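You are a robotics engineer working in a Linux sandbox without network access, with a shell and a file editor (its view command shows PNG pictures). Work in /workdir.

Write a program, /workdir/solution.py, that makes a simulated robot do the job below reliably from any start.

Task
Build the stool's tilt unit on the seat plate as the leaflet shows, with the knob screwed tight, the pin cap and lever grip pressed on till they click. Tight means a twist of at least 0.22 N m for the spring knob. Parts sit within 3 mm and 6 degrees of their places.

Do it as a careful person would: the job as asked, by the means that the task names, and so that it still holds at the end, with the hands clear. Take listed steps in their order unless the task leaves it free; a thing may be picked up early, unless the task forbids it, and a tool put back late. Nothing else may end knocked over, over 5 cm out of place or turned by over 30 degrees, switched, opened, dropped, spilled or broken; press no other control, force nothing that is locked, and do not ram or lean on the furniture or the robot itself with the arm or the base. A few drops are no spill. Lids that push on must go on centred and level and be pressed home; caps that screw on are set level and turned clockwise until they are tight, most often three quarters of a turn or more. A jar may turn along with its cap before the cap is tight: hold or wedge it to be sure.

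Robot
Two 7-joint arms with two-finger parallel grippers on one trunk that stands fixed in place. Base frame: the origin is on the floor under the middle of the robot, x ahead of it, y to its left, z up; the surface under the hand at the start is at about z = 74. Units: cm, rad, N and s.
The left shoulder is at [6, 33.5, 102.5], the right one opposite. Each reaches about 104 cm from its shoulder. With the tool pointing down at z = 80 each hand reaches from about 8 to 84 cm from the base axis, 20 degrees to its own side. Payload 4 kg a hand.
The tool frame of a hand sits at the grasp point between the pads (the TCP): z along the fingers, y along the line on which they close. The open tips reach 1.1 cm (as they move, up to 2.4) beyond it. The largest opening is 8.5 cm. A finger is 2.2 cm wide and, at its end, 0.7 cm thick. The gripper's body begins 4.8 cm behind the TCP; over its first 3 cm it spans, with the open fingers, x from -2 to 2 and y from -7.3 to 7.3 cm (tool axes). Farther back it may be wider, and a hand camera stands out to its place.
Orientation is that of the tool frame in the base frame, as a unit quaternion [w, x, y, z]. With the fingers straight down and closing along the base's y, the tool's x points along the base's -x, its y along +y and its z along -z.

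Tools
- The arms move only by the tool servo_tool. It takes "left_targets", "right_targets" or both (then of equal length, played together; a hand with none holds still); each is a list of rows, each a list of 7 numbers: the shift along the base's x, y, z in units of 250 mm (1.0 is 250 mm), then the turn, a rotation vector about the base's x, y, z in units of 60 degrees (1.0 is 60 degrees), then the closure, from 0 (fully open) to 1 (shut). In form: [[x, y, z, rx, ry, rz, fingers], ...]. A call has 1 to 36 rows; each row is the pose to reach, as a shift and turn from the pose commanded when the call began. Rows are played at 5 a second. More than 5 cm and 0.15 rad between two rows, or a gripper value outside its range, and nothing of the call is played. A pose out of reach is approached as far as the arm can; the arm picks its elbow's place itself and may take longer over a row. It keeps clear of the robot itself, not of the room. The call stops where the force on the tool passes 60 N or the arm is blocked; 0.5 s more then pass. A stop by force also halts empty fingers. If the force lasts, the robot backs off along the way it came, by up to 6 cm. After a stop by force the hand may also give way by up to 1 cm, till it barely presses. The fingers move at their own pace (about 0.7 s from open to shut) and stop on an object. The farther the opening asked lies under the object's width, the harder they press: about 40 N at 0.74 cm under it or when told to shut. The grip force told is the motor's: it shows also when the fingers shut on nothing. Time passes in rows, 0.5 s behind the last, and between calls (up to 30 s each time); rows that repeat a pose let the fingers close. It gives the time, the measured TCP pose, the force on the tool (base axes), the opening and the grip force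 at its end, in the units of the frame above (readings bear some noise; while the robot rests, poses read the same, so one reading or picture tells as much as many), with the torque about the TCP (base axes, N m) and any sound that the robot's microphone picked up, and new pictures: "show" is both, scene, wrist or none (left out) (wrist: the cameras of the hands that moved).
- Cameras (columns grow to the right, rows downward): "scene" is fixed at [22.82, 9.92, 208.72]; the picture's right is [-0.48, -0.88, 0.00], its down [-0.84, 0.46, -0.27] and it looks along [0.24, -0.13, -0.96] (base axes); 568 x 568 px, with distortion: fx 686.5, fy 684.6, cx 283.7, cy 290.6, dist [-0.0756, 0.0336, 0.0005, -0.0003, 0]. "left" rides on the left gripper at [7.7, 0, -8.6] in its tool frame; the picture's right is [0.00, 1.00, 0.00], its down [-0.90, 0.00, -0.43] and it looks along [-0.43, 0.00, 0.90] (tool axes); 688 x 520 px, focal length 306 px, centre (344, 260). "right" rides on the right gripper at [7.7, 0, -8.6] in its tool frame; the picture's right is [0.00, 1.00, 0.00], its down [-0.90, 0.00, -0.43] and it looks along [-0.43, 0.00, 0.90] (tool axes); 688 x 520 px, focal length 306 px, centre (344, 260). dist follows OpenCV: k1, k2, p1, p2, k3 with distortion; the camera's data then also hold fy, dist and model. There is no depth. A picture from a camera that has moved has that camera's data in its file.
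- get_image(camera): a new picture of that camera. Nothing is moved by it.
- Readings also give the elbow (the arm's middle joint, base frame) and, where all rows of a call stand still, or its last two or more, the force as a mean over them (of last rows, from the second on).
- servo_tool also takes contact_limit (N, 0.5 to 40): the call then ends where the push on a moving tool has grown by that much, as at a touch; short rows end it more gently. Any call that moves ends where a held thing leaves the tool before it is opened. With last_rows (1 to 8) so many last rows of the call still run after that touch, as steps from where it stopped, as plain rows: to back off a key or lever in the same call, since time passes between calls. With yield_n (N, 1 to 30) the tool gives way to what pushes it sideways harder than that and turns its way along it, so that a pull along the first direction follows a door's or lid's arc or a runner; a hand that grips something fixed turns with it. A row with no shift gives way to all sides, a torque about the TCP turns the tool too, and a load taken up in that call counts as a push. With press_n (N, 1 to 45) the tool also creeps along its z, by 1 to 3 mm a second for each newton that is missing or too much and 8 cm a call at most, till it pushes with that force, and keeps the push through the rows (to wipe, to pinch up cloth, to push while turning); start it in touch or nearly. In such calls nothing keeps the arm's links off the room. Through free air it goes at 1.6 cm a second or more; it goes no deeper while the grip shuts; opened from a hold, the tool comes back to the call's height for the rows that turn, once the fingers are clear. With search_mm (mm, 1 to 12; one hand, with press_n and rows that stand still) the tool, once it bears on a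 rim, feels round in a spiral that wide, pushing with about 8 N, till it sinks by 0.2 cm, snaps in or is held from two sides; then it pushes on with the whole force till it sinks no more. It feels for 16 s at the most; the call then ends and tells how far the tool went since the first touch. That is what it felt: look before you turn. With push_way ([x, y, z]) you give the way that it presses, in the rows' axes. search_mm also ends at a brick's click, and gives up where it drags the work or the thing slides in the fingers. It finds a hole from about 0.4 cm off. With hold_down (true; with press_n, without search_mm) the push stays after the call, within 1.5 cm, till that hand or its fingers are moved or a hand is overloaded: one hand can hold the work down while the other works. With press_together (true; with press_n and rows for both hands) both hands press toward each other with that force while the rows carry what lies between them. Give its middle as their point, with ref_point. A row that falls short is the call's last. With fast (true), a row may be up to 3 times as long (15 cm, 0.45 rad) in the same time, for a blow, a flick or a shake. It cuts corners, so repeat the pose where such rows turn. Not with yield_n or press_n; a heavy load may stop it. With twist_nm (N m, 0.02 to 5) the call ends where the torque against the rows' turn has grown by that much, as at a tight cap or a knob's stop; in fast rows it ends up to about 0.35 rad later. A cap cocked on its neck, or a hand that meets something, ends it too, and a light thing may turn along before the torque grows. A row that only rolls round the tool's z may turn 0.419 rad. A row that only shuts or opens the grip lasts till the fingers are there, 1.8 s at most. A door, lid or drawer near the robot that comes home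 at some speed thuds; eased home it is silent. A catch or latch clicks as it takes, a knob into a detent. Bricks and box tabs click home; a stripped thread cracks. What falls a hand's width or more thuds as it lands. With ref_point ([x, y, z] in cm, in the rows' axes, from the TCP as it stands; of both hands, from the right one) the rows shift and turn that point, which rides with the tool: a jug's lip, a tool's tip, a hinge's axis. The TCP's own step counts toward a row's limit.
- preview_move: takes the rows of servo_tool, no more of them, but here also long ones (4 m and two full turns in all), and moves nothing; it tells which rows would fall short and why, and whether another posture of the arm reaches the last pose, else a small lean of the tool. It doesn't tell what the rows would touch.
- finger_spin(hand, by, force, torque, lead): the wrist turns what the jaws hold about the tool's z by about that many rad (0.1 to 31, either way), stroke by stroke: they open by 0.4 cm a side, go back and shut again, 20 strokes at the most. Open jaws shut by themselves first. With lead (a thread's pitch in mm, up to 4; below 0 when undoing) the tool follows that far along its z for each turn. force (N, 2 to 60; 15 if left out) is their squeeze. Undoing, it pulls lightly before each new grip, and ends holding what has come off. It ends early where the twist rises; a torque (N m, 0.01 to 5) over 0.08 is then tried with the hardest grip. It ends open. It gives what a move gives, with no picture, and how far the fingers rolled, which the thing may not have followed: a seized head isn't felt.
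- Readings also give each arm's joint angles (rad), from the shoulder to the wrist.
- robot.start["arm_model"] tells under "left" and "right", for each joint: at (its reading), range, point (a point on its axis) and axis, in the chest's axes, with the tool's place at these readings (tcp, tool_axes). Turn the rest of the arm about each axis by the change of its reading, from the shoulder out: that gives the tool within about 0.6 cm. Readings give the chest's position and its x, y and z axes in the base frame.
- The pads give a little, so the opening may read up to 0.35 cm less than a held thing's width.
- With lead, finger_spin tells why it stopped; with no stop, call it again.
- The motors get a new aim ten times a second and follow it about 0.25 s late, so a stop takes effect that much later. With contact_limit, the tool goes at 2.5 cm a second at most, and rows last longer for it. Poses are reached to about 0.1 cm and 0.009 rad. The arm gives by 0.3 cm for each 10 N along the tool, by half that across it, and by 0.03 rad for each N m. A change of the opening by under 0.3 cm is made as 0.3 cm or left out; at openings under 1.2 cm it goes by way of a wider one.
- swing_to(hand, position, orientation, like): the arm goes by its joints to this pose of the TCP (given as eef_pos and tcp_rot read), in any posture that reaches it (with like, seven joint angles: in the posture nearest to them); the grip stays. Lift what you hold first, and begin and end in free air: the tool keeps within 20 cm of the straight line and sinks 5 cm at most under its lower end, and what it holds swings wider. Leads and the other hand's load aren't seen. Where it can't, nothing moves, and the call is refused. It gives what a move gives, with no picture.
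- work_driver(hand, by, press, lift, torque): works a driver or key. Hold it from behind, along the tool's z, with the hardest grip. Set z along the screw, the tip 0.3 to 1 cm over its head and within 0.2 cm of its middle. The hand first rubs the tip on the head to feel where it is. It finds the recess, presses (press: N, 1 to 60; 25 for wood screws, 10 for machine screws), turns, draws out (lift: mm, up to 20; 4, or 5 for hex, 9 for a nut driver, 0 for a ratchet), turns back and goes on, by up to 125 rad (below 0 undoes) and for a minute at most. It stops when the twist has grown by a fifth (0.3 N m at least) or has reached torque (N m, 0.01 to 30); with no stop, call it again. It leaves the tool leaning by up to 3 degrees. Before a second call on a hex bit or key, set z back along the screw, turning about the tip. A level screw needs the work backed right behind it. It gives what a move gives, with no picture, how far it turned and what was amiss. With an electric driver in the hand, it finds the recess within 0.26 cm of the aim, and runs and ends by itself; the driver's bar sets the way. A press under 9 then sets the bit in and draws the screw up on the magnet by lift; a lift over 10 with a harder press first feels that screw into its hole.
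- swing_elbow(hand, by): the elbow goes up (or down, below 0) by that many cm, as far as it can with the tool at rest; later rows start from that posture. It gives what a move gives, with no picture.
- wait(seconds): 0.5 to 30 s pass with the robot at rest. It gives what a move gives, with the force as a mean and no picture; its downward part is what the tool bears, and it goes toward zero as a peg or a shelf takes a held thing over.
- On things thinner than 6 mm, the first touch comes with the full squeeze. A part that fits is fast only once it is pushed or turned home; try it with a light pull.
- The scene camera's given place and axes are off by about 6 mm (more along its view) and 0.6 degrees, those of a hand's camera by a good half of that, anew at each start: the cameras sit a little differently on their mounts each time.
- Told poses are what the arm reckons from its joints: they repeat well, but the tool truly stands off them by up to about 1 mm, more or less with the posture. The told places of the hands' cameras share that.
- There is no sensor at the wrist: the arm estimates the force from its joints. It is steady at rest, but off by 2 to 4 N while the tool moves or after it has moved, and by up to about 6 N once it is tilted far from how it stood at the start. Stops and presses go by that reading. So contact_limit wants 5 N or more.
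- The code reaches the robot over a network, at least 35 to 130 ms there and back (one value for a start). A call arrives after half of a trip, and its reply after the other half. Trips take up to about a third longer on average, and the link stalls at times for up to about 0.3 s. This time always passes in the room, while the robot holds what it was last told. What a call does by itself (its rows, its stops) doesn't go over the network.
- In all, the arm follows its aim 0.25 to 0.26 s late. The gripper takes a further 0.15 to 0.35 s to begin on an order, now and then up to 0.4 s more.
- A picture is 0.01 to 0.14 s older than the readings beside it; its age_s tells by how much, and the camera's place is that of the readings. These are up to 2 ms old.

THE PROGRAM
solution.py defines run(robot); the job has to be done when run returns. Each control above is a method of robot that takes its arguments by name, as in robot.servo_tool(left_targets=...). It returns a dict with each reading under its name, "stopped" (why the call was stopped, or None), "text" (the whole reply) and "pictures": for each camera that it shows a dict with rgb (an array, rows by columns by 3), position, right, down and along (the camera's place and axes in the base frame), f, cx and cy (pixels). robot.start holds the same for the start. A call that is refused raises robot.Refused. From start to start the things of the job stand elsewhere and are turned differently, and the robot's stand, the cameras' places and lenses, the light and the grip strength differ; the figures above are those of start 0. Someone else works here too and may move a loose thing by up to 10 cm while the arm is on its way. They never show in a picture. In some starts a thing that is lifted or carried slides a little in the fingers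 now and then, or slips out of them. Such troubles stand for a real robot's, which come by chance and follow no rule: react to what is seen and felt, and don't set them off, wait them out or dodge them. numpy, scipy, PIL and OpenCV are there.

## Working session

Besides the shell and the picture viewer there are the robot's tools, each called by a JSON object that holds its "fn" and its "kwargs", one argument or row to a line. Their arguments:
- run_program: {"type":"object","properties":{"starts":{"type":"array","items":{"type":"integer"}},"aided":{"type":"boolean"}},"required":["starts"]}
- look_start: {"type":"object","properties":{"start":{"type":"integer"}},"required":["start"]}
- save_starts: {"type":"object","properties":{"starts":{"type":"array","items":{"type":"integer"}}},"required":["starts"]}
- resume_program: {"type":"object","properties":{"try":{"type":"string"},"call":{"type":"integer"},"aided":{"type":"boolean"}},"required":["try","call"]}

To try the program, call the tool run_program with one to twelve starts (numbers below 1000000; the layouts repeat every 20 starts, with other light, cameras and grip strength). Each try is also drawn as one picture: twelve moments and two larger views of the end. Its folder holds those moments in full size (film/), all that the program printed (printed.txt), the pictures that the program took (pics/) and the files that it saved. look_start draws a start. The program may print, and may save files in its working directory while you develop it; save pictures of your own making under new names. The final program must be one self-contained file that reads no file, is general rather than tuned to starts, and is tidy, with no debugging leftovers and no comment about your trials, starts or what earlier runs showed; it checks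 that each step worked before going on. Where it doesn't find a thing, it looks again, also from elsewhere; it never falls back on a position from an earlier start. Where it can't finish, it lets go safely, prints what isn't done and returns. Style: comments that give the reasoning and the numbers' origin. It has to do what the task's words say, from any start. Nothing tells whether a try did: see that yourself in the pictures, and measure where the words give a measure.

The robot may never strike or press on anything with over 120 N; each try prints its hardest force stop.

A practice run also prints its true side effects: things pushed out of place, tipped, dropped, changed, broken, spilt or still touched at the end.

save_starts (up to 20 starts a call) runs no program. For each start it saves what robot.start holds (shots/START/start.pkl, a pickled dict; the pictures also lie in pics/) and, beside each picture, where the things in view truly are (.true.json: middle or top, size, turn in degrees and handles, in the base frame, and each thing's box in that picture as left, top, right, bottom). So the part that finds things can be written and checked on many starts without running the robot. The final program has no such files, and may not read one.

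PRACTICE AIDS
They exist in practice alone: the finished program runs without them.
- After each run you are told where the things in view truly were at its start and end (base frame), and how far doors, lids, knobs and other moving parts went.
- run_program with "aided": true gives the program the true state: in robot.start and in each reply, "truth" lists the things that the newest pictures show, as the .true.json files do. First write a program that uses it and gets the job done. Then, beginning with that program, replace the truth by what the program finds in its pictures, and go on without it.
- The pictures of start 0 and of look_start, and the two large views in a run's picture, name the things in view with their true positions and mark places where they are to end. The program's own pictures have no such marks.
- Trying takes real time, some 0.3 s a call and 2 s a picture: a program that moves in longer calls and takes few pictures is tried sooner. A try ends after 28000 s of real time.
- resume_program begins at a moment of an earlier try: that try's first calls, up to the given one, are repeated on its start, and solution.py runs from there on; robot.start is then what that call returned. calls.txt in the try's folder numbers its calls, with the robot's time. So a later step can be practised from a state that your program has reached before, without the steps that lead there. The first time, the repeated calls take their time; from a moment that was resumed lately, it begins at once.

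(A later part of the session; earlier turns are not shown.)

```bash
cd /workdir; cat src/e_plan.py
```

```text
# ---------------------------------------------------------------- choosing grasps and paths

# Where along its own z a part is gripped, and how wide it is there.
ZONES = dict(stop=(-0.42, 0.42, 1.98), housing=(-1.5, 1.5, 5.2), pin=(3.15, 4.25, 1.78), cap=(-0.5, 0.8, 1.78),
             sleeve=(-1.85, 1.85, 3.4), seat=(-0.65, 0.05, 3.78), spring=(-1.8, 1.8, 3.05), disc=(-0.15, 0.15, 3.58),
             knob=(-1.25, 0.55, 4.55), rod=(-6.5, 1.5, 0.78), grip=(-1.8, 2.05, 1.76))
# The cradles under the parts that are supplied lying: from and to along the part. They are 2.4 wide
# and end 0.3 under its axis. The disc lies on a thin post.
CRADLES = dict(pin=[(2.3, 2.7), (-2.5, -2.1)], rod=[(4.5, 4.9), (-4.5, -4.1)], cap=[(-0.35, 0.65)],
               grip=[(1.05, 1.45), (-1.45, -1.05)])
NARROW, WIDE = 0.8, 2.2  # how much wider than a part the fingers open, in a tight spot and in the open


class Bench:
    """What stands on the table."""

    def __init__(self, plate):
        self.plate, self.leaflet = plate, Body(LEAFLET, plate.home)
        (x0, y0), (x1, y1) = BOARD
        rim = np.vstack([lattice(np.arange(x0, x1, 0.3), [y0, y1], [0]), lattice([x0], np.arange(y0, y1, 0.3), [0])])
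        self.fixed = [apply(plate.home, rim)]
        self.loose, self.built = [], plate.riders

    def bodies(self, but=None):
        return [b for b in [self.plate, self.leaflet, *self.built, *self.loose] if b is not but]

    def points(self, but=None):
        """Points on all that stands out from the ground, and on the board's rim."""
        X = np.vstack([b.cloud() for b in self.bodies(but)])
        return np.vstack(self.fixed + [X[X[:, 2] > ground(self.plate, X) + 0.05]])

    def add_rest(self, part):
        """Notes the cradles or the post under a part that lies clear of the ground."""
        floor, axis = ground(self.plate, part.T[:3, 3]), part.T[:3, 2]
        if part.cloud()[:, 2].min() > floor + 0.65:
            frame = pose(part.T[:3, 3], np.c_[unit(np.cross(axis, UP)), axis, UP])
            heights = np.linspace(floor - part.T[2, 3], -0.3, 5)
            for a, b in CRADLES.get(part.kind, ()):
                self.fixed.append(apply(frame, lattice(np.linspace(-1.2, 1.2, 9), np.linspace(a, b, 4), heights)))
            if part.kind == "disc":
                self.fixed.append(part.T[:3, 3] + lattice([-0.5, 0.5], [-0.5, 0.5], heights))

    def headroom(self, T, width):
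        """How far a hand at T can go on along its z till it is about to touch the ground."""
        hand = Gripper.at(width)
        corners = apply(T, hand.corners)
        return (corners[:, 2] - ground(self.plate, corners) - hand.lift).min() / max(-T[2, 2], 0.1)

    def free_spots(self, part):
        """Spots on the board, well apart, where a part can be put down with room for the hand."""
        X = self.points(but=part)
        grid = apply(self.plate.home, lattice(np.arange(-16, 10), np.arange(-27, 28), [0]))
        ring = (part.shape.radius + 0.7) * unit(lattice([-1, 0, 1], [-1, 0, 1], [0]))
        level = (abs(ground(self.plate, grid[:, None] + ring) - grid[:, None, 2]) < 0.1).all(1)
        clear = cKDTree(X[X[:, 2] > grid[0, 2] + 0.4, :2]).query(grid[:, :2])[0] - part.shape.radius
        merit = np.where(level & (clear > 1), np.minimum(clear, 5) - 0.05 * grid[:, 0] - 0.04 * abs(grid[:, 1]), -np.inf)
        spots = []
        while len(spots) < 5 and merit.max() > -np.inf:
            spots.append(grid[merit.argmax()])
            merit[norm(grid - spots[-1], axis=1) < 9] = -np.inf
        return spots

    def route(self, hand, A, B, width, load=np.zeros((0, 3))):
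        """A path from A to B that keeps hand and load (points in the tool frame) 1.2 cm off everything, and
        no higher, so that a part that slips out doesn't fall far. The tool turns as it would if the joints
        went straight to their goal, which keeps them within their ranges."""
        X, gripper = self.points(), Gripper.at(width)
        tree = cKDTree(X)
        qa, qb = (posture(hand, within_reach(hand, T, 73))[0] for T in (A, B))
        reach = max(70.5, *(norm(T[:3, 3] - WRIST * T[:3, 2] - SHOULDER * [1, SIDE[hand], 1]) + 0.1 for T in (A, B)))
        shares = np.linspace(0, 1, int(max(norm(B[:3, 3] - A[:3, 3]) / 1.2, abs(qb - qa).max() / 0.08)) + 2)
        path = [A] + [pose((1 - s) * A[:3, 3] + s * B[:3, 3], tool_at(hand, qa + s * (qb - qa))[:3, :3])
                      for s in shares[1:-1]] + [B]
        raised = lambda T, z: within_reach(hand, pose([*T[:2, 3], z], T[:3, :3]), reach)

        def blocked(T):
            low = apply(T, np.vstack([gripper.corners, load]))
            return ((low[:, 2] < ground(self.plate, low) + 1.2).any() or gripper.touches(apply(inv(T), X), 1.2)
                    or (tree.query(apply(T, load), distance_upper_bound=1.2)[0] < 2).any())

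        heights = []
        for T in path:
            heights.append(T[2, 3])
            while blocked(raised(T, heights[-1])) and heights[-1] < self.plate.T[2, 3] + 25:
                heights[-1] += 0.7
        heights = np.max([np.r_[heights[1:], 0], heights, np.r_[0, heights[:-1]]], axis=0)
        heights = np.minimum(np.maximum.accumulate(heights), np.maximum.accumulate(heights[::-1])[::-1])
        return [raised(T, z) for T, z in zip(path, heights)] + [B]


class Place:
    """Where a part is to go on a base, the way in (in the base's axes) and its length, and what suits the hand.

    A grasp's tilt is the angle from the wrist's direction to the part's z, counted toward the camera.
    """

    def __init__(self, base, local, way=-UP, run=1.5, tilt=None, hands=HANDS, strict=False, aside=False, fall=0):
        self.base, self.local, self.local_way, self.run, self.hands = base, local, way, run, hands
        self.tilt, self.strict = tilt, strict  # the tilt that the camera likes; strict: no other will do
        self.aside = aside  # the hand keeps to its own side, since the other works opposite
        self.fall = fall  # how high above its place the part is let go

    @property
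    def T(self):
        return self.base.T @ self.local

    @property
    def way(self):
        return self.base.T[:3, :3] @ self.local_way


class Plan:
    """A way to move a part to a place: the hand, the part's pose in it, the tool's poses at both ends, and
    the opening to come with."""

    def __init__(self, cost, part, place, hand, in_hand, pick, drop, opening):
        self.cost, self.part, self.place, self.hand = cost, part, place, hand
        self.in_hand, self.pick, self.drop, self.opening = in_hand, pick, drop, opening


def holds(kind, tilt):
    """Grasps at one tilt. For each, the part's pose in the tool frame as the tips just come level with
    it, and the cost of the grip at depths of 0, 0.05, 0.1 ... from there."""
    z0, z1, width = ZONES[kind]
    tip, depths = fingertip(width), np.arange(0, 3.5, 0.05)
    faces = lattice(np.arange(-8, 8.1, 0.25) if kind == "housing" else [0], [0], np.linspace(z0, z1, 41))
    for spin in (0, np.pi) if kind == "housing" else (0,):
        R = turn((np.pi - tilt) * EY) @ turn(spin * UP)
        x, _, z = (faces @ R.T).T
        middle, half = (x.max() + x.min()) / 2, (x.max() - x.min()) / 2
        for side in middle + np.linspace(-1, 1, 5 + 2 * int(half * 1.5)) * (half + 0.7 - 0.6 * min(half / 2, 1)):
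            under = abs(x - side) < 1.05
            first = z[under].min(initial=np.inf)
            inside = np.minimum(1.1 - abs(x[under] - side), depths[:, None] - (z[under] - first))
            if under.any():
                best, length = inside.max(1), (inside > 0.05).sum(1) * (z1 - z0) / 41 / (8 if kind == "housing" else 1)
                cost = 0.3 / np.maximum(best, 0.01) + 2 * step(length / min(z1 - z0, 1.8), 1, 0) ** 2 + 0.1 * abs(side)
                yield pose([-side, 0, tip - first], R), np.where(best > 0.17, cost + 0.15 * depths, np.inf)


def stances(hand, kind, T, G, path):
    """The tool's poses that hold a part at T by G, turned about the part's axis, with their costs; the
    hand has to reach each of the shifts in `path` too."""
    found = []
    for spin in [0] if kind == "housing" else rad(np.arange(0, 360, 15 if abs(T[2, 2]) > 0.8 else 7.5)):
        S = T @ pose(R=turn(spin * UP))
        tool = S @ inv(G)
        lean = angle(tool[:3, 2], -UP)
        if lean < 63 and abs(tool[2, 1]) < 0.72:
            strain = max(posture(hand, shifted(tool, shift))[1] for shift in path)
            if strain < 6:
                found.append((0.5 * strain + (lean / 50) ** 2 + 3 * tool[2, 1] ** 2, S))
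    return sorted(found, key=lambda f: f[0])


def plan_move(bench, part, start, place, limit):
    """The cheapest grasp under the limit that suits the part both at `start` and at its place, or None."""
    kind, width, goal, best = part.kind, ZONES[part.kind][2], shifted(place.T, place.fall * UP), None
    points = bench.points(but=part)
    proud = part.shape.cloud[(norm(part.shape.cloud[:, :2], axis=1) > width / 2 + 0.1) & (kind != "housing")]
    around = lambda T: np.vstack([points[norm(points - T[:3, 3], axis=1) < 24], apply(T, proud)])
    here, there, corners = around(start), around(goal), Gripper.at(width).corners
    run = [-place.way * s for s in (0, place.run, place.run / 2)]
    room = lambda X, tool, w: Gripper.at(w).room(apply(inv(tool), X))
    lying = [start] + [start @ pose(R=turn(np.pi * EX))] * (kind in EITHER_WAY_UP)
    options, known = [], {}
    for tilt in [place.tilt] if place.strict else range(-180, 180, 10):
        off = 0 if place.tilt is None else min(abs((tilt - place.tilt + 180) % 360 - 180) / 35, 1.5)
        for hand, T, (G, costs) in itertools.product(place.hands, lying, holds(kind, rad(tilt))):
            options.append((off + costs.min(), hand, T, G, off + costs))
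    for bound, hand, T, G, costs in sorted(options, key=lambda o: o[0]):
        grip_cost = lambda depth: costs[:max(int(depth / 0.05) + 1, 1)].min()
        ends = []
        for end, at, path in (("drop", goal, run[:2]), (id(T), T, [0, 3 * UP])):
            key = hand, end, tuple(G[:3, :3].round(3).flat), round(G[0, 3] / 2)
            if key not in known:
                known[key] = stances(hand, kind, at, G, path) if bound < limit and all(ends) else []
            ends.append(known[key])
        if not all(ends):
            continue
        drops, picks = [], []
        for found, stands, least in ((drops, ends[0], ends[1][0][0]), (picks, ends[1], ends[0][0][0])):
            for cost, S in stands:
                if bound + cost + least > limit:
                    break
                tool = S @ inv(G)
                depth = bench.headroom(tool, width)
                if cost + least + grip_cost(depth) > limit or any(
                        c + grip_cost(d) < cost + grip_cost(depth) + 0.1 for c, d, *_ in found):
                    continue
                if found is picks:
                    depth = min(depth, *(room(here, tool, width + w) for w in (0, NARROW)))
                    found.append((cost + 0.7, depth, tool, width + NARROW))
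                    found.append((cost, min(depth, room(here, tool, width + WIDE)), tool, width + WIDE))
                elif not place.aside or (SIDE[hand] * apply(inv(bench.plate.T) @ tool, corners)[:, 1]
                                         > 1.5 - 0.2 * corners[:, 2]).all():
                    depth = min(depth, room(there, tool, width + NARROW), *(room(there, shifted(tool, s), width) for s in run))
                    found.append((cost, depth, tool))
            if not any(grip_cost(f[1]) < limit for f in found):
                break
        for (a, room_a, drop), (b, room_b, pick, opening) in itertools.product(drops, picks):
            cost = grip_cost(min(room_a, room_b))
            if a + b + cost < limit:
                limit, deeper = a + b + cost, pose(0.05 * np.argmax(costs == cost) * UP)
                best = Plan(limit, part, place, hand, inv(deeper) @ G, pick @ deeper, drop @ deeper, opening)
    return best


def stopovers(bench, part, place):
    """Places on the board from which a part may be gripped anew: set as in the unit, or on its side."""
    attitudes, goal = [], place.T[:3, :3]
    if part.kind == "housing" or goal[2, 2] > 0.9:
        attitudes += [goal] + [goal @ turn(np.pi / 2 * axis) for axis in (EX, -EX, EY, -EY)[:2 if part.kind == "housing" else 4]
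                               if part.T[2, 2] < 0.7 and part.kind not in ("disc", "seat")]
    else:
        attitudes += [goal, turn(np.pi / 2 * UP) @ goal]
    for fall, R, spot in itertools.product((0, 0.7), attitudes, bench.free_spots(part)):
        T = pose(spot - (part.shape.cloud @ R.T)[:, 2].min() * UP, R)
        yield Place(bench.leaflet, inv(bench.leaflet.T) @ T, fall=fall)


def plan_fetch(bench, kind, place):
    """The next move that brings a part of this kind to its place: straight there, or else to a stopover."""
    parts, best, limit = [part for part in bench.loose if part.kind == kind], None, 7.0
    for part in parts:
        best = plan_move(bench, part, part.T, place, limit) or best
        limit = best.cost if best else limit
    for part in parts:
        for stopover in stopovers(bench, part, place):
            if limit < 4.5:  # good enough
                return best
            second = plan_move(bench, part, stopover.T, place, limit - 1.5)
            first = second and plan_move(bench, part, part.T, stopover, limit - 1.5)
            if first:
                best, limit = first, max(first.cost, second.cost) + 1.5
    return best


def plan_touch(bench, hand, point, way, lean):
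    """A pose in which an edge of the shut fingertips bears on `point` along `way`, with the wrist leaning
    out to the hand's own side by `lean` degrees or more."""
    gripper, X, options = Gripper.at(0), bench.points(), []
    X = X[((X - point) @ way < -0.25) | (norm(X - point, axis=1) > 3)]  # all but the face to be touched
    X = X[X[:, 2] > bench.plate.T[2, 3] + SHEET + 0.1]
    for yaw, ahead, out in itertools.product((90, 270), range(0, 41, 10), range(lean, lean + 31, 10)):
        R = bench.plate.T[:3, :3] @ turn(-rad(ahead) * EY) @ aimed(yaw, 0, -out * SIDE[hand])
        corners = gripper.corners @ R.T
        T = pose(point - corners[corners @ way > (corners @ way).max() - 0.02].mean(0), R)
        inward = -(SIDE[hand] * corners @ bench.plate.T[:3, 1]).min()
        options.append((posture(hand, T)[1] + (ahead / 30) ** 2 + (out - lean) / 20 + inward / 2, T))
    for cost, T in sorted(options, key=lambda o: o[0]):
        if cost < 12 and not any(gripper.touches(apply(inv(shifted(T, z * UP - 0.5 * way)), X), 0.3) for z in (0, 2, 4, 7)):
            return T
    raise Trouble("there is no room to steady the unit")
```

```bash
cd /workdir; cat src/g_job.py; cat dev/rec.py; cat dev/tools.py dev/build.sh dev/mont.py
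```

```text
# ---------------------------------------------------------------- the job

KIT = ("housing", "stop", "stop", "stop", "cap", "spring", "pin", "knob", "grip", "disc", "seat", "rod", "sleeve")
HOVER = 5.0
SQUEEZE = dict(stop=0.17)


def correction(kind, T, goal):
    """The move that brings a part from T to the goal; a round one isn't turned about its axis."""
    way = goal[:3, 2] * (np.sign(goal[:3, 2] @ T[:3, 2]) if kind in EITHER_WAY_UP else 1)
    R = goal[:3, :3] @ T[:3, :3].T if kind == "housing" else swing(T[:3, 2], way)
    return pose(goal[:3, 3] - R @ T[:3, 3], R)


class Job:
    def __init__(self, robot):
        self.robot = robot
        self.arms = {hand: Arm(robot, hand) for hand in HANDS}

    def picture(self, arm):
        reply = self.robot.get_image(camera=arm.hand)
        return View(reply["pictures"][arm.hand], arm.hand, arm.width, arm.mount)

    def look(self, arm, eye, R):
        arm.swing_to(pose(eye - R @ CAMERA[:3, 3], R))
        arm.play([arm.aim] * 2)
        return self.picture(arm)

    def overhead(self, arm, T):
        """The pose raised so far that a swing, which may sink by 5 cm, stays above the unit."""
        lowest = apply(T, Gripper.at(OPEN).corners)[:, 2].min()
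        return within_reach(arm.hand, shifted(T, max(self.plate.T[2, 3] + 17 - lowest, 0) * UP), 69.5)

    def park(self, arm):
        if hasattr(self, "plate"):
            arm.line(self.overhead(arm, arm.aim), 4)
        arm.swing_to(pose([40, 42 * SIDE[arm.hand], 102], aimed(30 * SIDE[arm.hand])))
        arm.parked = True

    def go(self, arm, T, opening):
        """Takes the empty hand to T, from above."""
        other = self.arms[OTHER[arm.hand]]
        if not other.parked and other.held is None and not other.steadying:
            self.park(other)
        if not arm.parked:
            arm.line(self.overhead(arm, arm.aim), 4)
        arm.swing_to(self.overhead(arm, T))
        arm.asked, arm.parked, arm.steadying = min(opening, OPEN), False, False
        if arm.line(T, 3, rest=2):
            raise Trouble("the hand met something on its way down")

    def calibrate(self):
        self.views = views = []
        plate = None
        self.park(self.arms["right"])
        for arm in self.arms.values():
            s = SIDE[arm.hand]
            if plate is None:
                views.append(self.look(arm, np.array([46, 4, 112]), aimed(10)))
                plate = self.plate = Body(Shape(PLATE.solids[0]), find_plate(views, 74.9 + SHEET), (1, 1, 0.3, 1e-4, 1e-4, 0.05))
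                adjust(views, [plate], (12, 8, 6, 4, 3, 2), cameras=MOUNT_SLACK)
            at = lambda x, y, z: apply(plate.T, [x, y * s, z])
            for eye, R in ((at(-20, 22, 32), aimed(10 * s, 0, 0)), (at(-3, 22, 32), aimed(10 * s, 8, 0)),
                           (at(-4, -10, 28), aimed(110 * s, 15, -12 * s)), (at(-2, 16, 27), aimed(240 * s, 15, -15 * s)),
                           (at(-10, 16, 30), aimed(200 * s, 0, 0))):
                views.append(self.look(arm, eye, R))
            if arm.hand == "left":
                R = aimed(200 * s, 0, 0)
                arm.asked = 0
                arm.line(pose(at(-5, 6, 18), R))
                arm.line(pose(at(-5, 6, SHEET + fingertip(0) + 1.0), R), rest=2)
                arm.nudge(-2 * UP, 0.15, contact_limit=6)
                self.touch = arm.T[2, 3] - fingertip(0) - SHEET
                arm.nudge(17 * UP)
                arm.asked = OPEN
                arm.nudge(1 * UP)
                self.park(arm)
        self.arms["right"].parked = False
        plate.T[2, 3], plate.slack[2] = self.touch, 0.001
        adjust(views, [plate], (20, 16, 12, 8, 6, 4, 3), cameras=ARM_SLACK, mounts=True)
        plate.shape = PLATE
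        adjust(views, [plate], (4, 3, 2, 2, 1.5, 1.5), cameras=ARM_SLACK, mounts=True)
        plate.home, plate.slack = plate.T.copy(), np.array([0.3, 0.3, 1e-4, 1e-4, 1e-4, 0.03])
        self.bench = Bench(plate)
        for kind in KIT:
            part, score = find(views, plate, kind, self.bench.bodies())
            note("found", kind, apply(inv(plate.T), part.T[:3, 3]), score)
            self.bench.loose.append(part)
            self.bench.add_rest(part)

    def search(self, arm, part):
        """Finds a part that isn't where it was: from three sides above that spot, then all over the board."""
        poses = []
        for yaw in range(0, 360, 20):
            R = aimed(yaw)
            eye = np.r_[part.T[:2, 3], self.plate.T[2, 3] + 28] + 7 * R[:, 0]
            T = within_reach(arm.hand, pose(eye - R @ CAMERA[:3, 3], R), 69.5)
            poses.append((posture(arm.hand, T)[1] + angle(T[:3, 2], -UP) / 20, T))
        arm.asked, views = OPEN, []
        for _ in range(3):
            _, T = min(poses, key=lambda p: p[0] + sum(step(angle(p[1][:3, 0], v.tool[:3, 0]), 100, 0) * 5 for v in views))
            self.go(arm, T, OPEN)
            views.append(self.picture(arm))
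        found, score = find(views, self.plate, part.kind, self.bench.bodies(but=part))
        note("search", part.kind, score, found and found.T[:3, 3] - part.T[:3, 3])
        if score < 0.4:
            raise Trouble(f"the {part.kind} is nowhere to be seen")
        part.T = found.T

    def pick(self, plan):
        part = plan.part
        arm, width = self.arms[plan.hand], ZONES[part.kind][2]
        self.go(arm, plan.pick @ pose(-HOVER * UP), plan.opening)
        view, others = self.picture(arm), self.bench.bodies(but=part)
        tilt = 0.1 if oddness(self.plate, part.kind, part.T) else 0.002
        shifts, fits = lattice(*[np.arange(-1.5, 1.6, 0.15)] * 2, [0]), []
        for shift in (0, shifts[template_scores([view], self.plate, part.kind, part.T, shifts).argmax()]):
            seen = Part(part.kind, shifted(part.T, shift), (0.3, 0.3, 0.04, tilt, tilt, 0.1))
            adjust([view], [seen], (6, 4, 3, 2, 1.5, 1.5), others)
            fits.append((quality([view], self.plate, seen, others), seen))
        score, seen = max(fits, key=lambda f: f[0])
        note("hover", part.kind, seen.T[:3, 3] - part.T[:3, 3], score, view=view, bodies=[seen])
        if score < 0.35:
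            return self.search(arm, part)
        pick, moved = correction(part.kind, part.T, seen.T) @ plan.pick, norm(seen.T[:3, 3] - part.T[:3, 3])
        part.T = seen.T
        if moved > 0.4:
            return
        arm.line(pick @ pose(-2.5 * UP), 1.5)
        if not arm.line(pick, 0.5, rest=1, contact_limit=10):
            arm.grip(width - SQUEEZE.get(part.kind, 1.0))
        note("grip", arm.width, width, arm.reply[arm.hand + "_grasp_force"], arm.force)
        if abs(arm.width - width + 0.03) > 0.13:
            arm.grip(plan.opening)
            arm.line(arm.aim @ pose(-HOVER * UP), 1.5)
            return self.search(arm, part)
        self.bench.loose.remove(part)
        arm.held, arm.in_hand = part, inv(arm.T) @ pick @ plan.in_hand
        arm.in_hand[1, 3] = 0
        arm.nudge(2 * UP, 0.7)

    def carry(self, arm, T):
        path = self.bench.route(arm.hand, arm.aim, T, arm.width, apply(arm.in_hand, arm.held.shape.cloud))
        poses = [P for A, B in zip([arm.aim] + path, path) for P in between(A, B, 2)]
        if arm.play(poses + [T] * 2):
            raise Trouble("stopped: " + arm.reply["stopped"])

    def locate(self, view, held=()):
        """Updates the pose of the unit, which stands loose on the board."""
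        others, start, fits = [*self.bench.bodies(), *held], self.plate.T.copy(), []
        for first in ((), (10, 8, 6, 4), (26, 20, 15, 11, 8, 6, 4)):
            self.plate.move_to(start)
            view.error[:] = 0
            view.place()
            adjust([view], [self.plate], (*first, 3, 2, 1.5, 1.5), others, cameras=ARM_SLACK)
            fits.append((agreement([view], self.plate, others)[0], self.plate.T, view.error.copy()))
            if fits[-1][0] > 0.62:
                break
        score, T, view.error = max(fits, key=lambda f: f[0])
        self.plate.move_to(T)
        view.place()
        note("unit", score, len(fits), apply(inv(self.plate.home), T[:3, 3])[:2], np.degrees(rotvec(T[:3, :3] @ self.plate.home[:3, :3].T))[2])

    def sight(self, arm, place):
        """Where the held part is against the unit, from one picture of both."""
        view, kind = self.picture(arm), arm.held.kind
        held = Part(kind, view.tool @ arm.in_hand)
        self.locate(view, [held])
        if place.base is not self.plate:
            adjust([view], [place.base], (4, 3, 2, 1.5), [held, *self.bench.bodies()])
        held = Part(kind, view.tool @ arm.in_hand, (0.1, 0.03, 0.012, 0.005, 0.01, 0.005))
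        ray = unit(held.T[:3, 3] - view.eye)
        held.axes = np.c_[unit(np.cross(view.tool[:3, 1], ray)), view.tool[:3, 1], ray]
        adjust([view], [held], (5, 4, 3, 2, 1.5, 1.5), self.bench.bodies())
        G = inv(view.tool) @ held.T
        note("sight", kind, "in hand", G[:3, 3] - arm.in_hand[:3, 3], np.degrees(rotvec(G[:3, :3] @ arm.in_hand[:3, :3].T)),
             agreement([view], held, self.bench.bodies()), view=view, bodies=[held, self.plate, *self.bench.built])
        arm.in_hand = G
        return held.T

    def align(self, arm, place, drop):
        kind = arm.held.kind
        self.carry(arm, shifted(drop, -place.way * place.run))
        T = self.sight(arm, place)
        move = correction(kind, T, shifted(place.T, -place.way * place.run))
        note("align", (move @ T - T)[:3, 3], np.degrees(rotvec(move[:3, :3])))
        arm.line(move @ arm.T, 0.5, rest=1)
        return shifted(arm.aim, place.way * place.run)

    def insert(self, arm, place, goal, limit=8):
        left = lambda: (goal[:3, 3] - arm.T[:3, 3]) @ place.way
        for k in range(2):
            arm.line(shifted(arm.aim, place.way * (left() + 0.25)), 0.35, contact_limit=limit)
            note("in", left(), arm.force, bool(arm.reply["stopped"]), arm.width, sounds(arm.reply))
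            if left() < 0.35:
                break
            arm.play([arm.aim] * 3, press_n=10, search_mm=3, push_way=place.way.tolist())
            note("search", left(), arm.T[:3, 3] - goal[:3, 3], sounds(arm.reply))
        else:
            raise Trouble(f"the {arm.held.kind} does not go in")

    def press(self, arm, place, force, rows=10, **options):
        before = arm.T
        arm.play([arm.aim] * rows, press_n=force, push_way=place.way.tolist(), **options)
        note("press", force, arm.T[:3, 3] - before[:3, 3], arm.force, arm.width, sounds(arm.reply))

    def release(self, arm, place):
        part = arm.held
        arm.grip(ZONES[part.kind][2] + NARROW)
        arm.held = None
        arm.line(arm.aim @ pose(-4 * UP), 1, rest=2)
        view = self.picture(arm)
        part.T, part.slack = place.T.copy(), np.array([0.15, 0.15, 0.15, 0.02, 0.02, 0.02])
        self.locate(view, [part])
        part.T = place.T
        adjust([view], [part], (4, 3, 2, 1.5), self.bench.bodies())
        note("placed", part.kind, part.T[:3, 3] - place.T[:3, 3], angle(part.T[:3, 2], place.T[:3, 2]),
             agreement([view], part, self.bench.bodies()), view=view, bodies=[part, self.plate, *self.bench.built])
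        part.slack = np.array([0.05] * 3 + [0.01] * 3)
        self.bench.built.append(part)

    def take(self, kind, place):
        for _ in range(8):
            plan = plan_fetch(self.bench, kind, place)
            if plan is None:
                raise Trouble(f"no grasp for the {kind}")
            note("plan", kind, plan.hand, plan.cost, plan.in_hand[:3, 3], plan.in_hand[:3, 2], plan.place is place or plan.place.local[:3, 3])
            arm = self.arms[plan.hand]
            self.pick(plan)
            if arm.held is None:
                continue
            if plan.place is place:
                return arm, plan.drop
            self.carry(arm, shifted(plan.drop, 1.5 * UP))
            arm.nudge(-1.6 * UP, 0.3, contact_limit=6)
            note("put", arm.T[:3, 3] - plan.drop[:3, 3], arm.force)
            plan.part.T = plan.place.T
            arm.grip(ZONES[kind][2] + NARROW)
            arm.held = None
            self.bench.loose.append(plan.part)
            arm.line(arm.aim @ pose(-4 * UP), 1)

    def steady(self, arm, spot, lean, force):
        T = plan_touch(self.bench, arm.hand, apply(self.plate.T, [*spot, SHEET]), -UP, lean)
        self.go(arm, shifted(T, 1.0 * UP), 0)
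        arm.nudge(-1.5 * UP, 0.2, contact_limit=6)
        arm.play([arm.aim] * 8, press_n=force, push_way=[0, 0, -1], hold_down=True)
        arm.steadying = True
        note("steady", arm.T[:3, 3] - T[:3, 3], arm.force)

    def back(self, arm, body, point):
        way = -self.plate.T[:3, 1] * SIDE[arm.hand]
        T = plan_touch(self.bench, arm.hand, apply(body.T, point), way, 30)
        self.go(arm, shifted(T, 3 * UP - 1.0 * way), 0)
        arm.line(shifted(T, -1.0 * way), 1, contact_limit=8)
        arm.line(shifted(T, -0.05 * way), 0.3, rest=1, contact_limit=8)
        arm.steadying = True
        note("back", arm.T[:3, 3] - T[:3, 3], arm.force)

    def squeeze(self, force, rows=15):
        left, right = self.arms.values()
        before = left.T, right.T
        reply = self.robot.servo_tool(left_targets=left.rows([left.aim] * rows), right_targets=right.rows([right.aim] * rows),
                                      press_n=force, press_together=True,
                                      ref_point=((left.T - right.T)[:3, 3] / 2).tolist())
        for arm in left, right:
            arm.read(reply)
            arm.aim = arm.T
        note("squeeze", force, left.T[:3, 3] - before[0][:3, 3], right.T[:3, 3] - before[1][:3, 3], left.force, right.force, sounds(reply), reply["stopped"])

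    def built(self, kind):
        return next(part for part in self.bench.built if part.kind == kind)

    def place(self, k):
        plate = self.plate
        on_stud = lambda z, run, tilt=20, **more: Place(plate, pose([STUD_X, 0, z]), run=run, tilt=tilt, **more)
        return [lambda: ("stop", on_stud(0.8, 11.1, 35)),
                lambda: ("stop", Place(plate, pose([PEG_X, -PEG_Y, 0.8]), tilt=20)),
                lambda: ("stop", Place(plate, pose([PEG_X, PEG_Y, 0.8]), tilt=20)),
                lambda: ("housing", Place(plate, pose([-0.5, 0, 2.8]), run=10.1, tilt=10)),
                lambda: ("pin", Place(plate, pose([0, -0.06, 2.8], ALONG_Y), -EY, 8, 70, ("left",), aside=True)),
                lambda: ("cap", Place(self.built("pin"), pose([0, 0, -3.9]), UP, 1.8, -110, ("right",), aside=True)),
                lambda: ("sleeve", Place(self.built("housing"), pose([POCKET_X, 0, 1.1]), run=3.0, tilt=20)),
                lambda: ("seat", on_stud(5, 7.1)),
                lambda: ("spring", on_stud(7.1, 6.3)),
                lambda: ("disc", on_stud(9.25, 2.3)),
                lambda: ("knob", on_stud(10.7, 2, 0, strict=True)),
                lambda: ("rod", Place(self.built("housing"), pose([LEVER_X, -5.4, 0], ALONG_Y), EY, 4.8, -100, ("right",))),
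                lambda: ("grip", Place(self.built("rod"), pose([0, 0, -7.1]), UP, 2.8, -100, ("right",)))][k]()

    def step(self, k):
        kind, place = self.place(k)
        arm, drop = self.take(kind, place)
        if kind in ("cap", "rod"):
            self.carry(arm, shifted(drop, -place.way * (place.run + 4) + 3 * UP))
        if kind == "cap":
            self.back(self.arms["left"], self.built("pin"), [0, 0, 4.3])
        if kind == "rod":
            self.back(self.arms["left"], self.built("housing"), [LEVER_X, 2.6, 0])
        goal = self.align(arm, place, drop)
        if kind in ("cap", "grip", "rod"):
            arm.line(goal, 0.25, contact_limit=8)
            note("on", (goal[:3, 3] - arm.T[:3, 3]), arm.force, bool(arm.reply["stopped"]), sounds(arm.reply))
            for force in (10, 20, 30, 40):
                self.press(arm, place, force)
                note((goal[:3, 3] - arm.T[:3, 3]), self.arms["left"].read(arm.reply) and self.arms["left"].force)
                if "click" in arm.reply["text"] or kind == "rod" and force == 20:
                    break
            self.press(arm, place, 1, 5)
        else:
            self.insert(arm, place, goal)
        self.release(arm, place)
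        if kind == "cap":
            self.arms["left"].nudge(self.plate.T[:3, 1], 0.5)
            self.arms["left"].steadying = False


def sounds(reply):
    return [line for line in reply["text"].splitlines() if not line.startswith(("left_", "right_", "chest", "t:", "stopped in", "left joints", "right joints"))]


def note(*a, **k):
    pass
"""recording wrapper for development"""
import pickle, numpy as np, time
np.set_printoptions(suppress=True,linewidth=200,precision=3)
class Rec:
    def __init__(s,robot,n0=0):
        s.r=robot; s.start=robot.start; s.Refused=robot.Refused; s.n=n0; s.truth=robot.start.get('truth'); s.log=open('log.txt','w')
    def __getattr__(s,k):
        if k.startswith('__'): raise AttributeError(k)
        f=getattr(s.r,k)
        def g(**kw):
            try: r=f(**kw)
            except s.Refused as e: s.log.write(f'-- REFUSED {k} {e}\n'); raise
            s.n+=1
            if r.get('truth'): s.truth=r['truth']
            short={a:(f'{len(b)} rows to {np.round(np.array(b[-1])*[25,25,25,60,60,60,1],2).tolist()}' if 'targets' in a else b) for a,b in kw.items()}
            s.log.write(f"## {s.n} {k} {short} stopped={r.get('stopped')}\n{r['text']}\n"); s.log.flush()
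            return r
        return g
def hook(M):
    init=M.View.__init__
    def new(s,picture,hand,width,mount):
        init(s,picture,hand,width,mount); s.raw=({k:v for k,v in picture.items()},hand,width)
    M.View.__init__=new

import os, json, cv2
class Dev:
    """notes with overlays, state dumps for resuming"""
    def __init__(s,M,robot,n0=0):
        s.M=M; s.rec=Rec(robot,n0); s.k=0; s.out=open('notes.txt','w'); hook(M); M.note=s.note; s.t0=time.time()
    def note(s,*a,view=None,bodies=None,**k):
        import tools
        f=lambda x: round(float(x),2) if isinstance(x,(float,np.floating)) else tuple(f(y) for y in x) if isinstance(x,tuple) else x.round(2) if isinstance(x,np.ndarray) else x
        tag=''
        if view is not None:
            s.k+=1; tag=f'<o{s.rec.n:03d}>'
            cv2.imwrite(f'o{s.rec.n:03d}_{a[0]}.jpg',tools.overlay(view,bodies,half=max(60,min(250,1.7*bodies[0].shape.radius*view.f[0]/max(s.M.apply(view.back,bodies[0].T[:3,3])[2],3))),size=400))
            pickle.dump((view.raw,view.mount,view.error,[(getattr(b,'kind','plate'),b.T) for b in bodies]),open(f'v{s.rec.n:03d}.pkl','wb'))
        print(f'[{s.rec.n} {time.time()-s.t0:.0f}s]',*[f(x) for x in a],tag,flush=True,file=s.out)
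    def save(s,job,name=''):
        M=s.M; names={id(v):k for k,v in M.SHAPES.items()}; names[id(M.PLATE)]='PLATE'; names[id(M.LEAFLET)]='LEAFLET'
        class P(pickle.Pickler):
            def persistent_id(p,o):
                if o is s.rec: return 'robot'
                if isinstance(o,M.Shape): return names[id(o)]
                if isinstance(o,M.View): return 'view'
        for a in job.arms.values(): a.reply={k:v for k,v in a.reply.items() if k!='pictures'}
        P(open(f'state{s.rec.n:03d}{name}.pkl','wb')).dump(job)
    def load(s,path):
        M=s.M
        class U(pickle.Unpickler):
            def persistent_load(u,k): return s.rec if k=='robot' else None if k=='view' else getattr(M,k) if k in('PLATE','LEAFLET') else M.SHAPES[k]
        return U(open(path,'rb')).load()
import sys,pickle,cv2,numpy as np
sys.path.insert(0,'/workdir/dev')
import main as M
np.set_printoptions(suppress=True,linewidth=200,precision=3)
def overlay(view,bodies,centre=None,half=None,size=500,others=(),flip=True,draw=True):
    """crop round centre (3d) with half size (px); edges drawn"""
    if centre is None: centre=bodies[0].T[:3,3]
    c=view.pixel(np.array(centre,float))
    if half is None: half=1.25*bodies[0].shape.radius*view.f[0]/max(M.apply(view.back,centre)[2],3)
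    s=size/(2*half)
    A=np.array([[s,0,size/2-s*c[0]],[0,s,size/2-s*c[1]]])
    im=cv2.warpAffine(view.rgb[...,::-1],A,(size,size),flags=cv2.INTER_CUBIC)
    for b in bodies if draw else ():
        m=view.match(b,2,[*bodies,*others])
        if m is None: continue
        for uv,cl,mi in zip(m['uv'],m['clear'],m['miss']):
            p=A@np.r_[uv,1]; good=cl*np.exp(-(mi/1.1)**2)
            cv2.circle(im,(int(p[0]*8),int(p[1]*8)),8,(0,255,0) if good>0.5 else (255,0,255),-1,cv2.LINE_AA,3)
    return np.ascontiguousarray(im[::-1,::-1]) if flip else im
def sheet(ims,cols,out='pics/a.png',labels=None):
    ims=[i.copy() for i in ims]
    for k,l in enumerate(labels or []): cv2.putText(ims[k],str(l),(4,14),0,0.45,(0,255,255),1)
    H=max(i.shape[0] for i in ims);W=max(i.shape[1] for i in ims)
    ims=[np.pad(i,((0,H-i.shape[0]),(0,W-i.shape[1]),(0,0))) for i in ims]
    while len(ims)%cols: ims.append(np.zeros_like(ims[0]))
    cv2.imwrite(out,np.vstack([np.hstack(ims[i:i+cols]) for i in range(0,len(ims),cols)]))
import json,glob,os,re
NAMES={'rubber stop':'stop','rocker housing':'housing','pivot pin':'pin','lift sleeve':'sleeve','spring seat':'seat','coil spring':'spring','spring disc':'disc','lever rod':'rod','pin cap':'cap','spring knob':'knob','lever grip':'grip'}
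def truth(start):
    out=[]
    for f in glob.glob(f'/workdir/shots/{start%20}/pics/*.true.json'):
        for t in json.load(open(f))['things']:
            if t['name'] in NAMES and not any(o['centre']==t['centre'] for o in out): out.append(dict(t,kind=NAMES[t['name']]))
    return out
def survey(d):
    raws,touch=pickle.load(open(d+'/survey.pkl','rb'))
    c=d+'/cal.pkl'
    if not os.path.exists(c):
        mounts={h:np.zeros(6) for h in M.HANDS}
        views=[M.View(p,h,w,mounts[h]) for p,h,w in raws]
        plate=M.Body(M.Shape(M.PLATE.solids[0]), M.find_plate(views[:1], 75.2), (1, 1, 0.3, 1e-4, 1e-4, 0.05))
        M.adjust(views[:1], [plate], (12, 8, 6, 4, 3, 2), cameras=M.MOUNT_SLACK)
        plate.T[2, 3], plate.slack[2] = touch, 0.001
        M.adjust(views, [plate], (20, 16, 12, 8, 6, 4, 3), cameras=M.ARM_SLACK, mounts=True)
        plate.shape = M.PLATE
        M.adjust(views, [plate], (4, 3, 2, 2, 1.5, 1.5), cameras=M.ARM_SLACK, mounts=True)
        pickle.dump((mounts,[v.error for v in views],plate.T),open(c,'wb'))
    mounts,errors,T=pickle.load(open(c,'rb'))
    views=[M.View(p,h,w,mounts[h]) for p,h,w in raws]
    for v,e in zip(views,errors): v.error=e; v.place()
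    pl=M.Body(M.PLATE,T); pl.home=T.copy()
    return views,pl,int(d.split('start')[-1])
SURVEYS=sorted(glob.glob('/workdir/runs/01[01]_start*'))
def load(path):
    class U(pickle.Unpickler):
        def persistent_load(u,k): return None if k in('view','robot') else getattr(M,k) if k in('PLATE','LEAFLET') else M.SHAPES[k]
    return U(open(path,'rb')).load()
def loadview(path):
    raw,mount,error,bodies=pickle.load(open(path,'rb'))
    v=M.View(*raw,mount.copy()); v.error=error; v.place()
    return v,[M.Body(M.PLATE,T) if k=='plate' else M.Part(k,T) for k,T in bodies]
#!/bin/bash
cd /workdir; cat src/[a-z]_*.py > dev/main.py
import sys,pickle,cv2,numpy as np
# usage: mont.py out cols flip files...
out,cols,flip=sys.argv[1],int(sys.argv[2]),int(sys.argv[3])
ims=[]
for f in sys.argv[4:]:
    im=pickle.load(open(f,'rb'))['rgb'][...,::-1] if f.endswith('pkl') else cv2.imread(f)
    im=np.ascontiguousarray(im[::-1,::-1] if flip else im)
    cv2.putText(im,f.split('/')[-1],(5,15),0,0.5,(0,255,255),1); ims.append(im)
H=max(i.shape[0] for i in ims);W=max(i.shape[1] for i in ims)
ims=[np.pad(i,((0,H-i.shape[0]),(0,W-i.shape[1]),(0,0))) for i in ims]
while len(ims)%cols: ims.append(np.zeros_like(ims[0]))
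cv2.imwrite(out,np.vstack([np.hstack(ims[i:i+cols]) for i in range(0,len(ims),cols)]))
```

```bash
cd /workdir; sed -i '/left joints allow/d' solution.py; bash dev/build.sh; ls runs; ls runs/019_start1 | head -80; tail -20 runs/019_start1/notes.txt; ls start0/pics
```

```text
002_start1
003_start0
004_start3
005_start0
006_start6
007_start6
008_start4
009_start4
010_start23
010_start28
010_start35
011_start20
011_start24
011_start27
011_start29
011_start31
011_start33
011_start34
011_start36
011_start38
012_start1
012_start2
013_start1
014_start1
015_start1
016_start1
017_start1
018_start1
019_start1
020_start1
calls.txt
film
film.png
log.txt
notes.txt
printed.txt
solution.py
state295_spun.pkl
[295 192s] spin [0.05 0.   0.  ] [-2.7 -0.2  0.4] 6.8 the twist at the wrist rose to the torque asked for ['stops so far: 1', 'fingers rolled: 5.603', 'strokes: 4', 'stopped: the twist at the wrist rose to the torque asked for'] [0.13, -0.36, -0.13] [-0.9  2.7 19.2] 
000_left.json
000_left.png
000_right.json
000_right.png
000_scene.json
000_scene.png
```

View /workdir/start0/pics/000_scene.png

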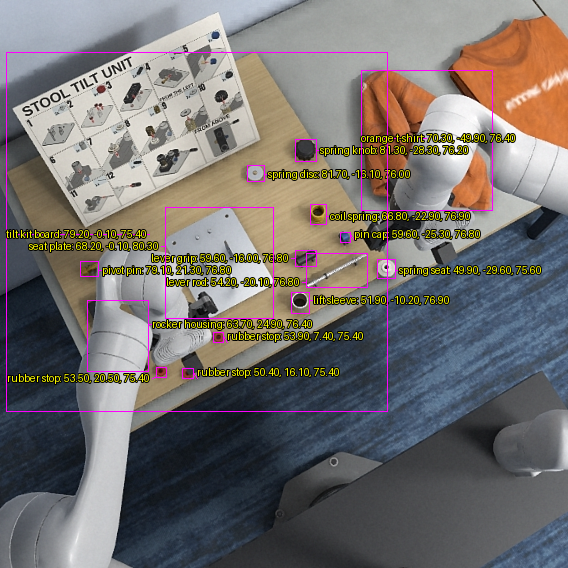

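{"fn": "resume_program", "kwargs": {
  "try": "019_start1",
  "call": 295
}}

```text
start 1: the program ran to its end; ended at 995 s after 42 calls; force stops 0; side effects: rocker housing is still touched; picture: runs/021_start1/film.png
truly, at the start (base frame, cm): rubber stop middle [53.5, -6.6, 75.4], turned 130.0 degrees; rubber stop middle [74.3, 32.7, 75.4], turned -54.0 degrees; rubber stop middle [64.7, 18.9, 75.4], turned -90.0 degrees; rocker housing middle [50.0, 27.2, 76.4], turned -162.0 degrees; pivot pin middle [75.6, 24.8, 76.8], turned 0.0 degrees; lift sleeve middle [47.3, -3.5, 76.9], turned -139.0 degrees; spring seat middle [68.9, -22.6, 75.6], turned 41.0 degrees; coil spring middle [59.2, -24.7, 76.9], turned -138.0 degrees; spring disc middle [78.2, -12.6, 76.0], turned -90.0 degrees; lever rod middle [50.7, -16.6, 76.8], turned -180.0 degrees; pin cap middle [56.1, -21.8, 76.8], turned 0.0 degrees; spring knob middle [81.9, -24.6, 76.2], turned 150.0 degrees; lever grip middle [56.1, -12.5, 76.8], turned 0.0 degrees; orange t-shirt middle [66.8, -46.4, 76.4], its own corners (two of the hem, then the upper outer ends) [[48.0, -46.7, 74.2], [64.3, -43.7, 74.1], [56.7, -37.8, 74.1], [66.2, -58.3, 76.5]], the middle of its top edge [66.2, -42.3, 78.8], 21% lying open; seat plate middle [64.7, 3.4, 80.3], turned -90.0 degrees; tilt kit board middle [75.7, 3.4, 75.4], turned -90.0 degrees
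truly, at the end (base frame, cm): rubber stop middle [72.8, 2.6, 75.8], turned 167.0 degrees; rocker housing middle [65.7, 3.7, 77.8], turned -88.0 degrees; pivot pin middle [66.2, 3.8, 77.8], turned -178.0 degrees; lift sleeve middle [70.0, 3.8, 78.9], turned 125.0 degrees; spring seat middle [59.7, 3.6, 80.0], turned 41.0 degrees; coil spring middle [59.7, 3.7, 82.1], turned -113.0 degrees; spring disc middle [59.6, 3.5, 84.2], turned 50.0 degrees; lever rod middle [73.2, -1.5, 77.7], turned 175.0 degrees; pin cap middle [66.3, -0.1, 77.8], turned 2.0 degrees; spring knob middle [59.7, 3.5, 85.7], turned -26.0 degrees; lever grip middle [56.2, -12.5, 76.8], turned 0.0 degrees; tilt kit board middle [75.8, 3.4, 75.4], turned -90.0 degrees; seat plate middle [66.2, 3.8, 80.3], turned -88.0 degrees; tilt leaflet middle [94.7, 3.4, 88.2], turned -90.0 degrees
```

```bash
cd /workdir/runs/021_start1; cat notes.txt; ls; tail -30 calls.txt; python3 ../../dev/mont.py ../../pics/a.png 3 0 o*.jpg
```

```text
[297 11s] m0 [-0.05, -0.57, -0.18] 4.48 
[298 18s] m [0.2, 0.0, 0.21] [ 0.   -0.    0.04] ['stops so far: 1'] 
[299 24s] m [-0.17, -0.36, 0.25] [ 0.   -0.    0.07] ['stops so far: 1'] 
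[300 30s] m [0.21, 0.24, 0.19] [-0.   -0.    0.11] ['stops so far: 1'] 
[301 36s] m [0.31, 0.12, 0.36] [ 0.   -0.01  0.15] ['stops so far: 1'] 
[302 42s] m [-0.18, -0.05, 0.47] [ 0.   -0.    0.18] ['stops so far: 1'] 
[303 48s] m [0.41, -0.04, 0.6] [ 0.   -0.01  0.22] ['stops so far: 1'] 
[306 61s] unit 0.74 2 [1.5 0.2] 1.64 
[306 61s] placed knob [0.02 0.02 0.05] 0.85 (0.43, 87.48) <o306>
[307 69s] plan rod right 0.67 [-0.15  0.    1.41] [-0.98  0.    0.17] True 
[313 91s] hover rod [ 0.16 -0.01 -0.04] 0.59 <o313>
[316 97s] grip 0.76 0.78 37.7 [-0.9  0.2 -0.5] 
[323 128s] back [-0.02  0.16 -0.02] [-1.7  2.4  2. ] 
[325 144s] unit 0.83 1 [1.42 0.27] 1.7 
[325 144s] sight rod in hand [-0.06 -0.06 -0.04] [0.03 0.2  0.16] (0.47, 141.57) <o325>
[325 144s] align [-0.1  -0.05 -0.19] [ 0.61  0.01 -0.02] 
[327 164s] rod 1 [ 0.1  -3.82  0.02] [ 0.3 -0.2 -1.9] [-1.1  2.5  0.7] ['stops so far: 1'] 
[328 177s] rod 2 [ 0.07 -2.84 -0.01] [ 1.3 -0.9 -2.9] [-1.1  2.6  0.8] ['stops so far: 1'] 
[329 189s] rod 3 [ 0.04 -1.79  0.01] [ 1.3 -0.8 -1. ] [-0.9  2.3  0.8] ['stops so far: 1'] 
[330 202s] rod 4 [ 0.05 -0.8   0.01] [0.8 0.5 0.1] [-0.7  2.3  0.8] ['stops so far: 1'] 
[331 213s] rod 4.8 [ 0.02 -0.07  0.02] [ 0.7 -2.  -1.9] [-0.7  2.1  0.7] ['stops so far: 1'] 
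[332 222s] rod 5.3 [ 0.05 -0.05  0.04] [-2.6 -7.9 -0.5] [-0.7  2.6  0.7] ['stops so far: 1'] 
[333 231s] rod 5.8 [0.16 0.14 0.04] [-2.4 -9.3 -0.6] [-2.4  3.4  1.7] ['stops so far: 1'] 
[337 259s] unit 0.67 1 [1.43 0.37] 2.1 
[337 259s] placed rod [ 0.06 -0.11  0.17] 3.38 (0.68, 138.2) <o337>
calls.txt
film
film.png
log.txt
notes.txt
o306_placed.jpg
o313_hover.jpg
o325_sight.jpg
o337_placed.jpg
pics
printed.txt
solution.py
state307_knob.pkl
state326_rodaligned.pkl
state337_rod.pkl
v306.pkl
v313.pkl
v325.pkl
v337.pkl
308 935.4 s servo_tool
309 939.7 s swing_to
310 941.1 s servo_tool
311 943.7 s swing_to
312 945.5 s servo_tool
313 945.5 s get_image
314 946.6 s servo_tool
315 948.4 s servo_tool
316 950.2 s servo_tool
317 951.3 s servo_tool
318 955.5 s servo_tool
319 957.3 s servo_tool
320 970.4 s swing_to
321 972.6 s servo_tool
322 974.4 s servo_tool
323 976.0 s servo_tool
324 978.3 s servo_tool
325 978.4 s get_image
326 979.5 s servo_tool
327 981.3 s servo_tool
328 983.1 s servo_tool
329 984.8 s servo_tool
330 986.6 s servo_tool
331 988.1 s servo_tool
332 989.5 s servo_tool
333 990.8 s servo_tool
334 991.8 s servo_tool
335 993.4 s servo_tool
336 995.1 s servo_tool
337 995.2 s get_image
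```

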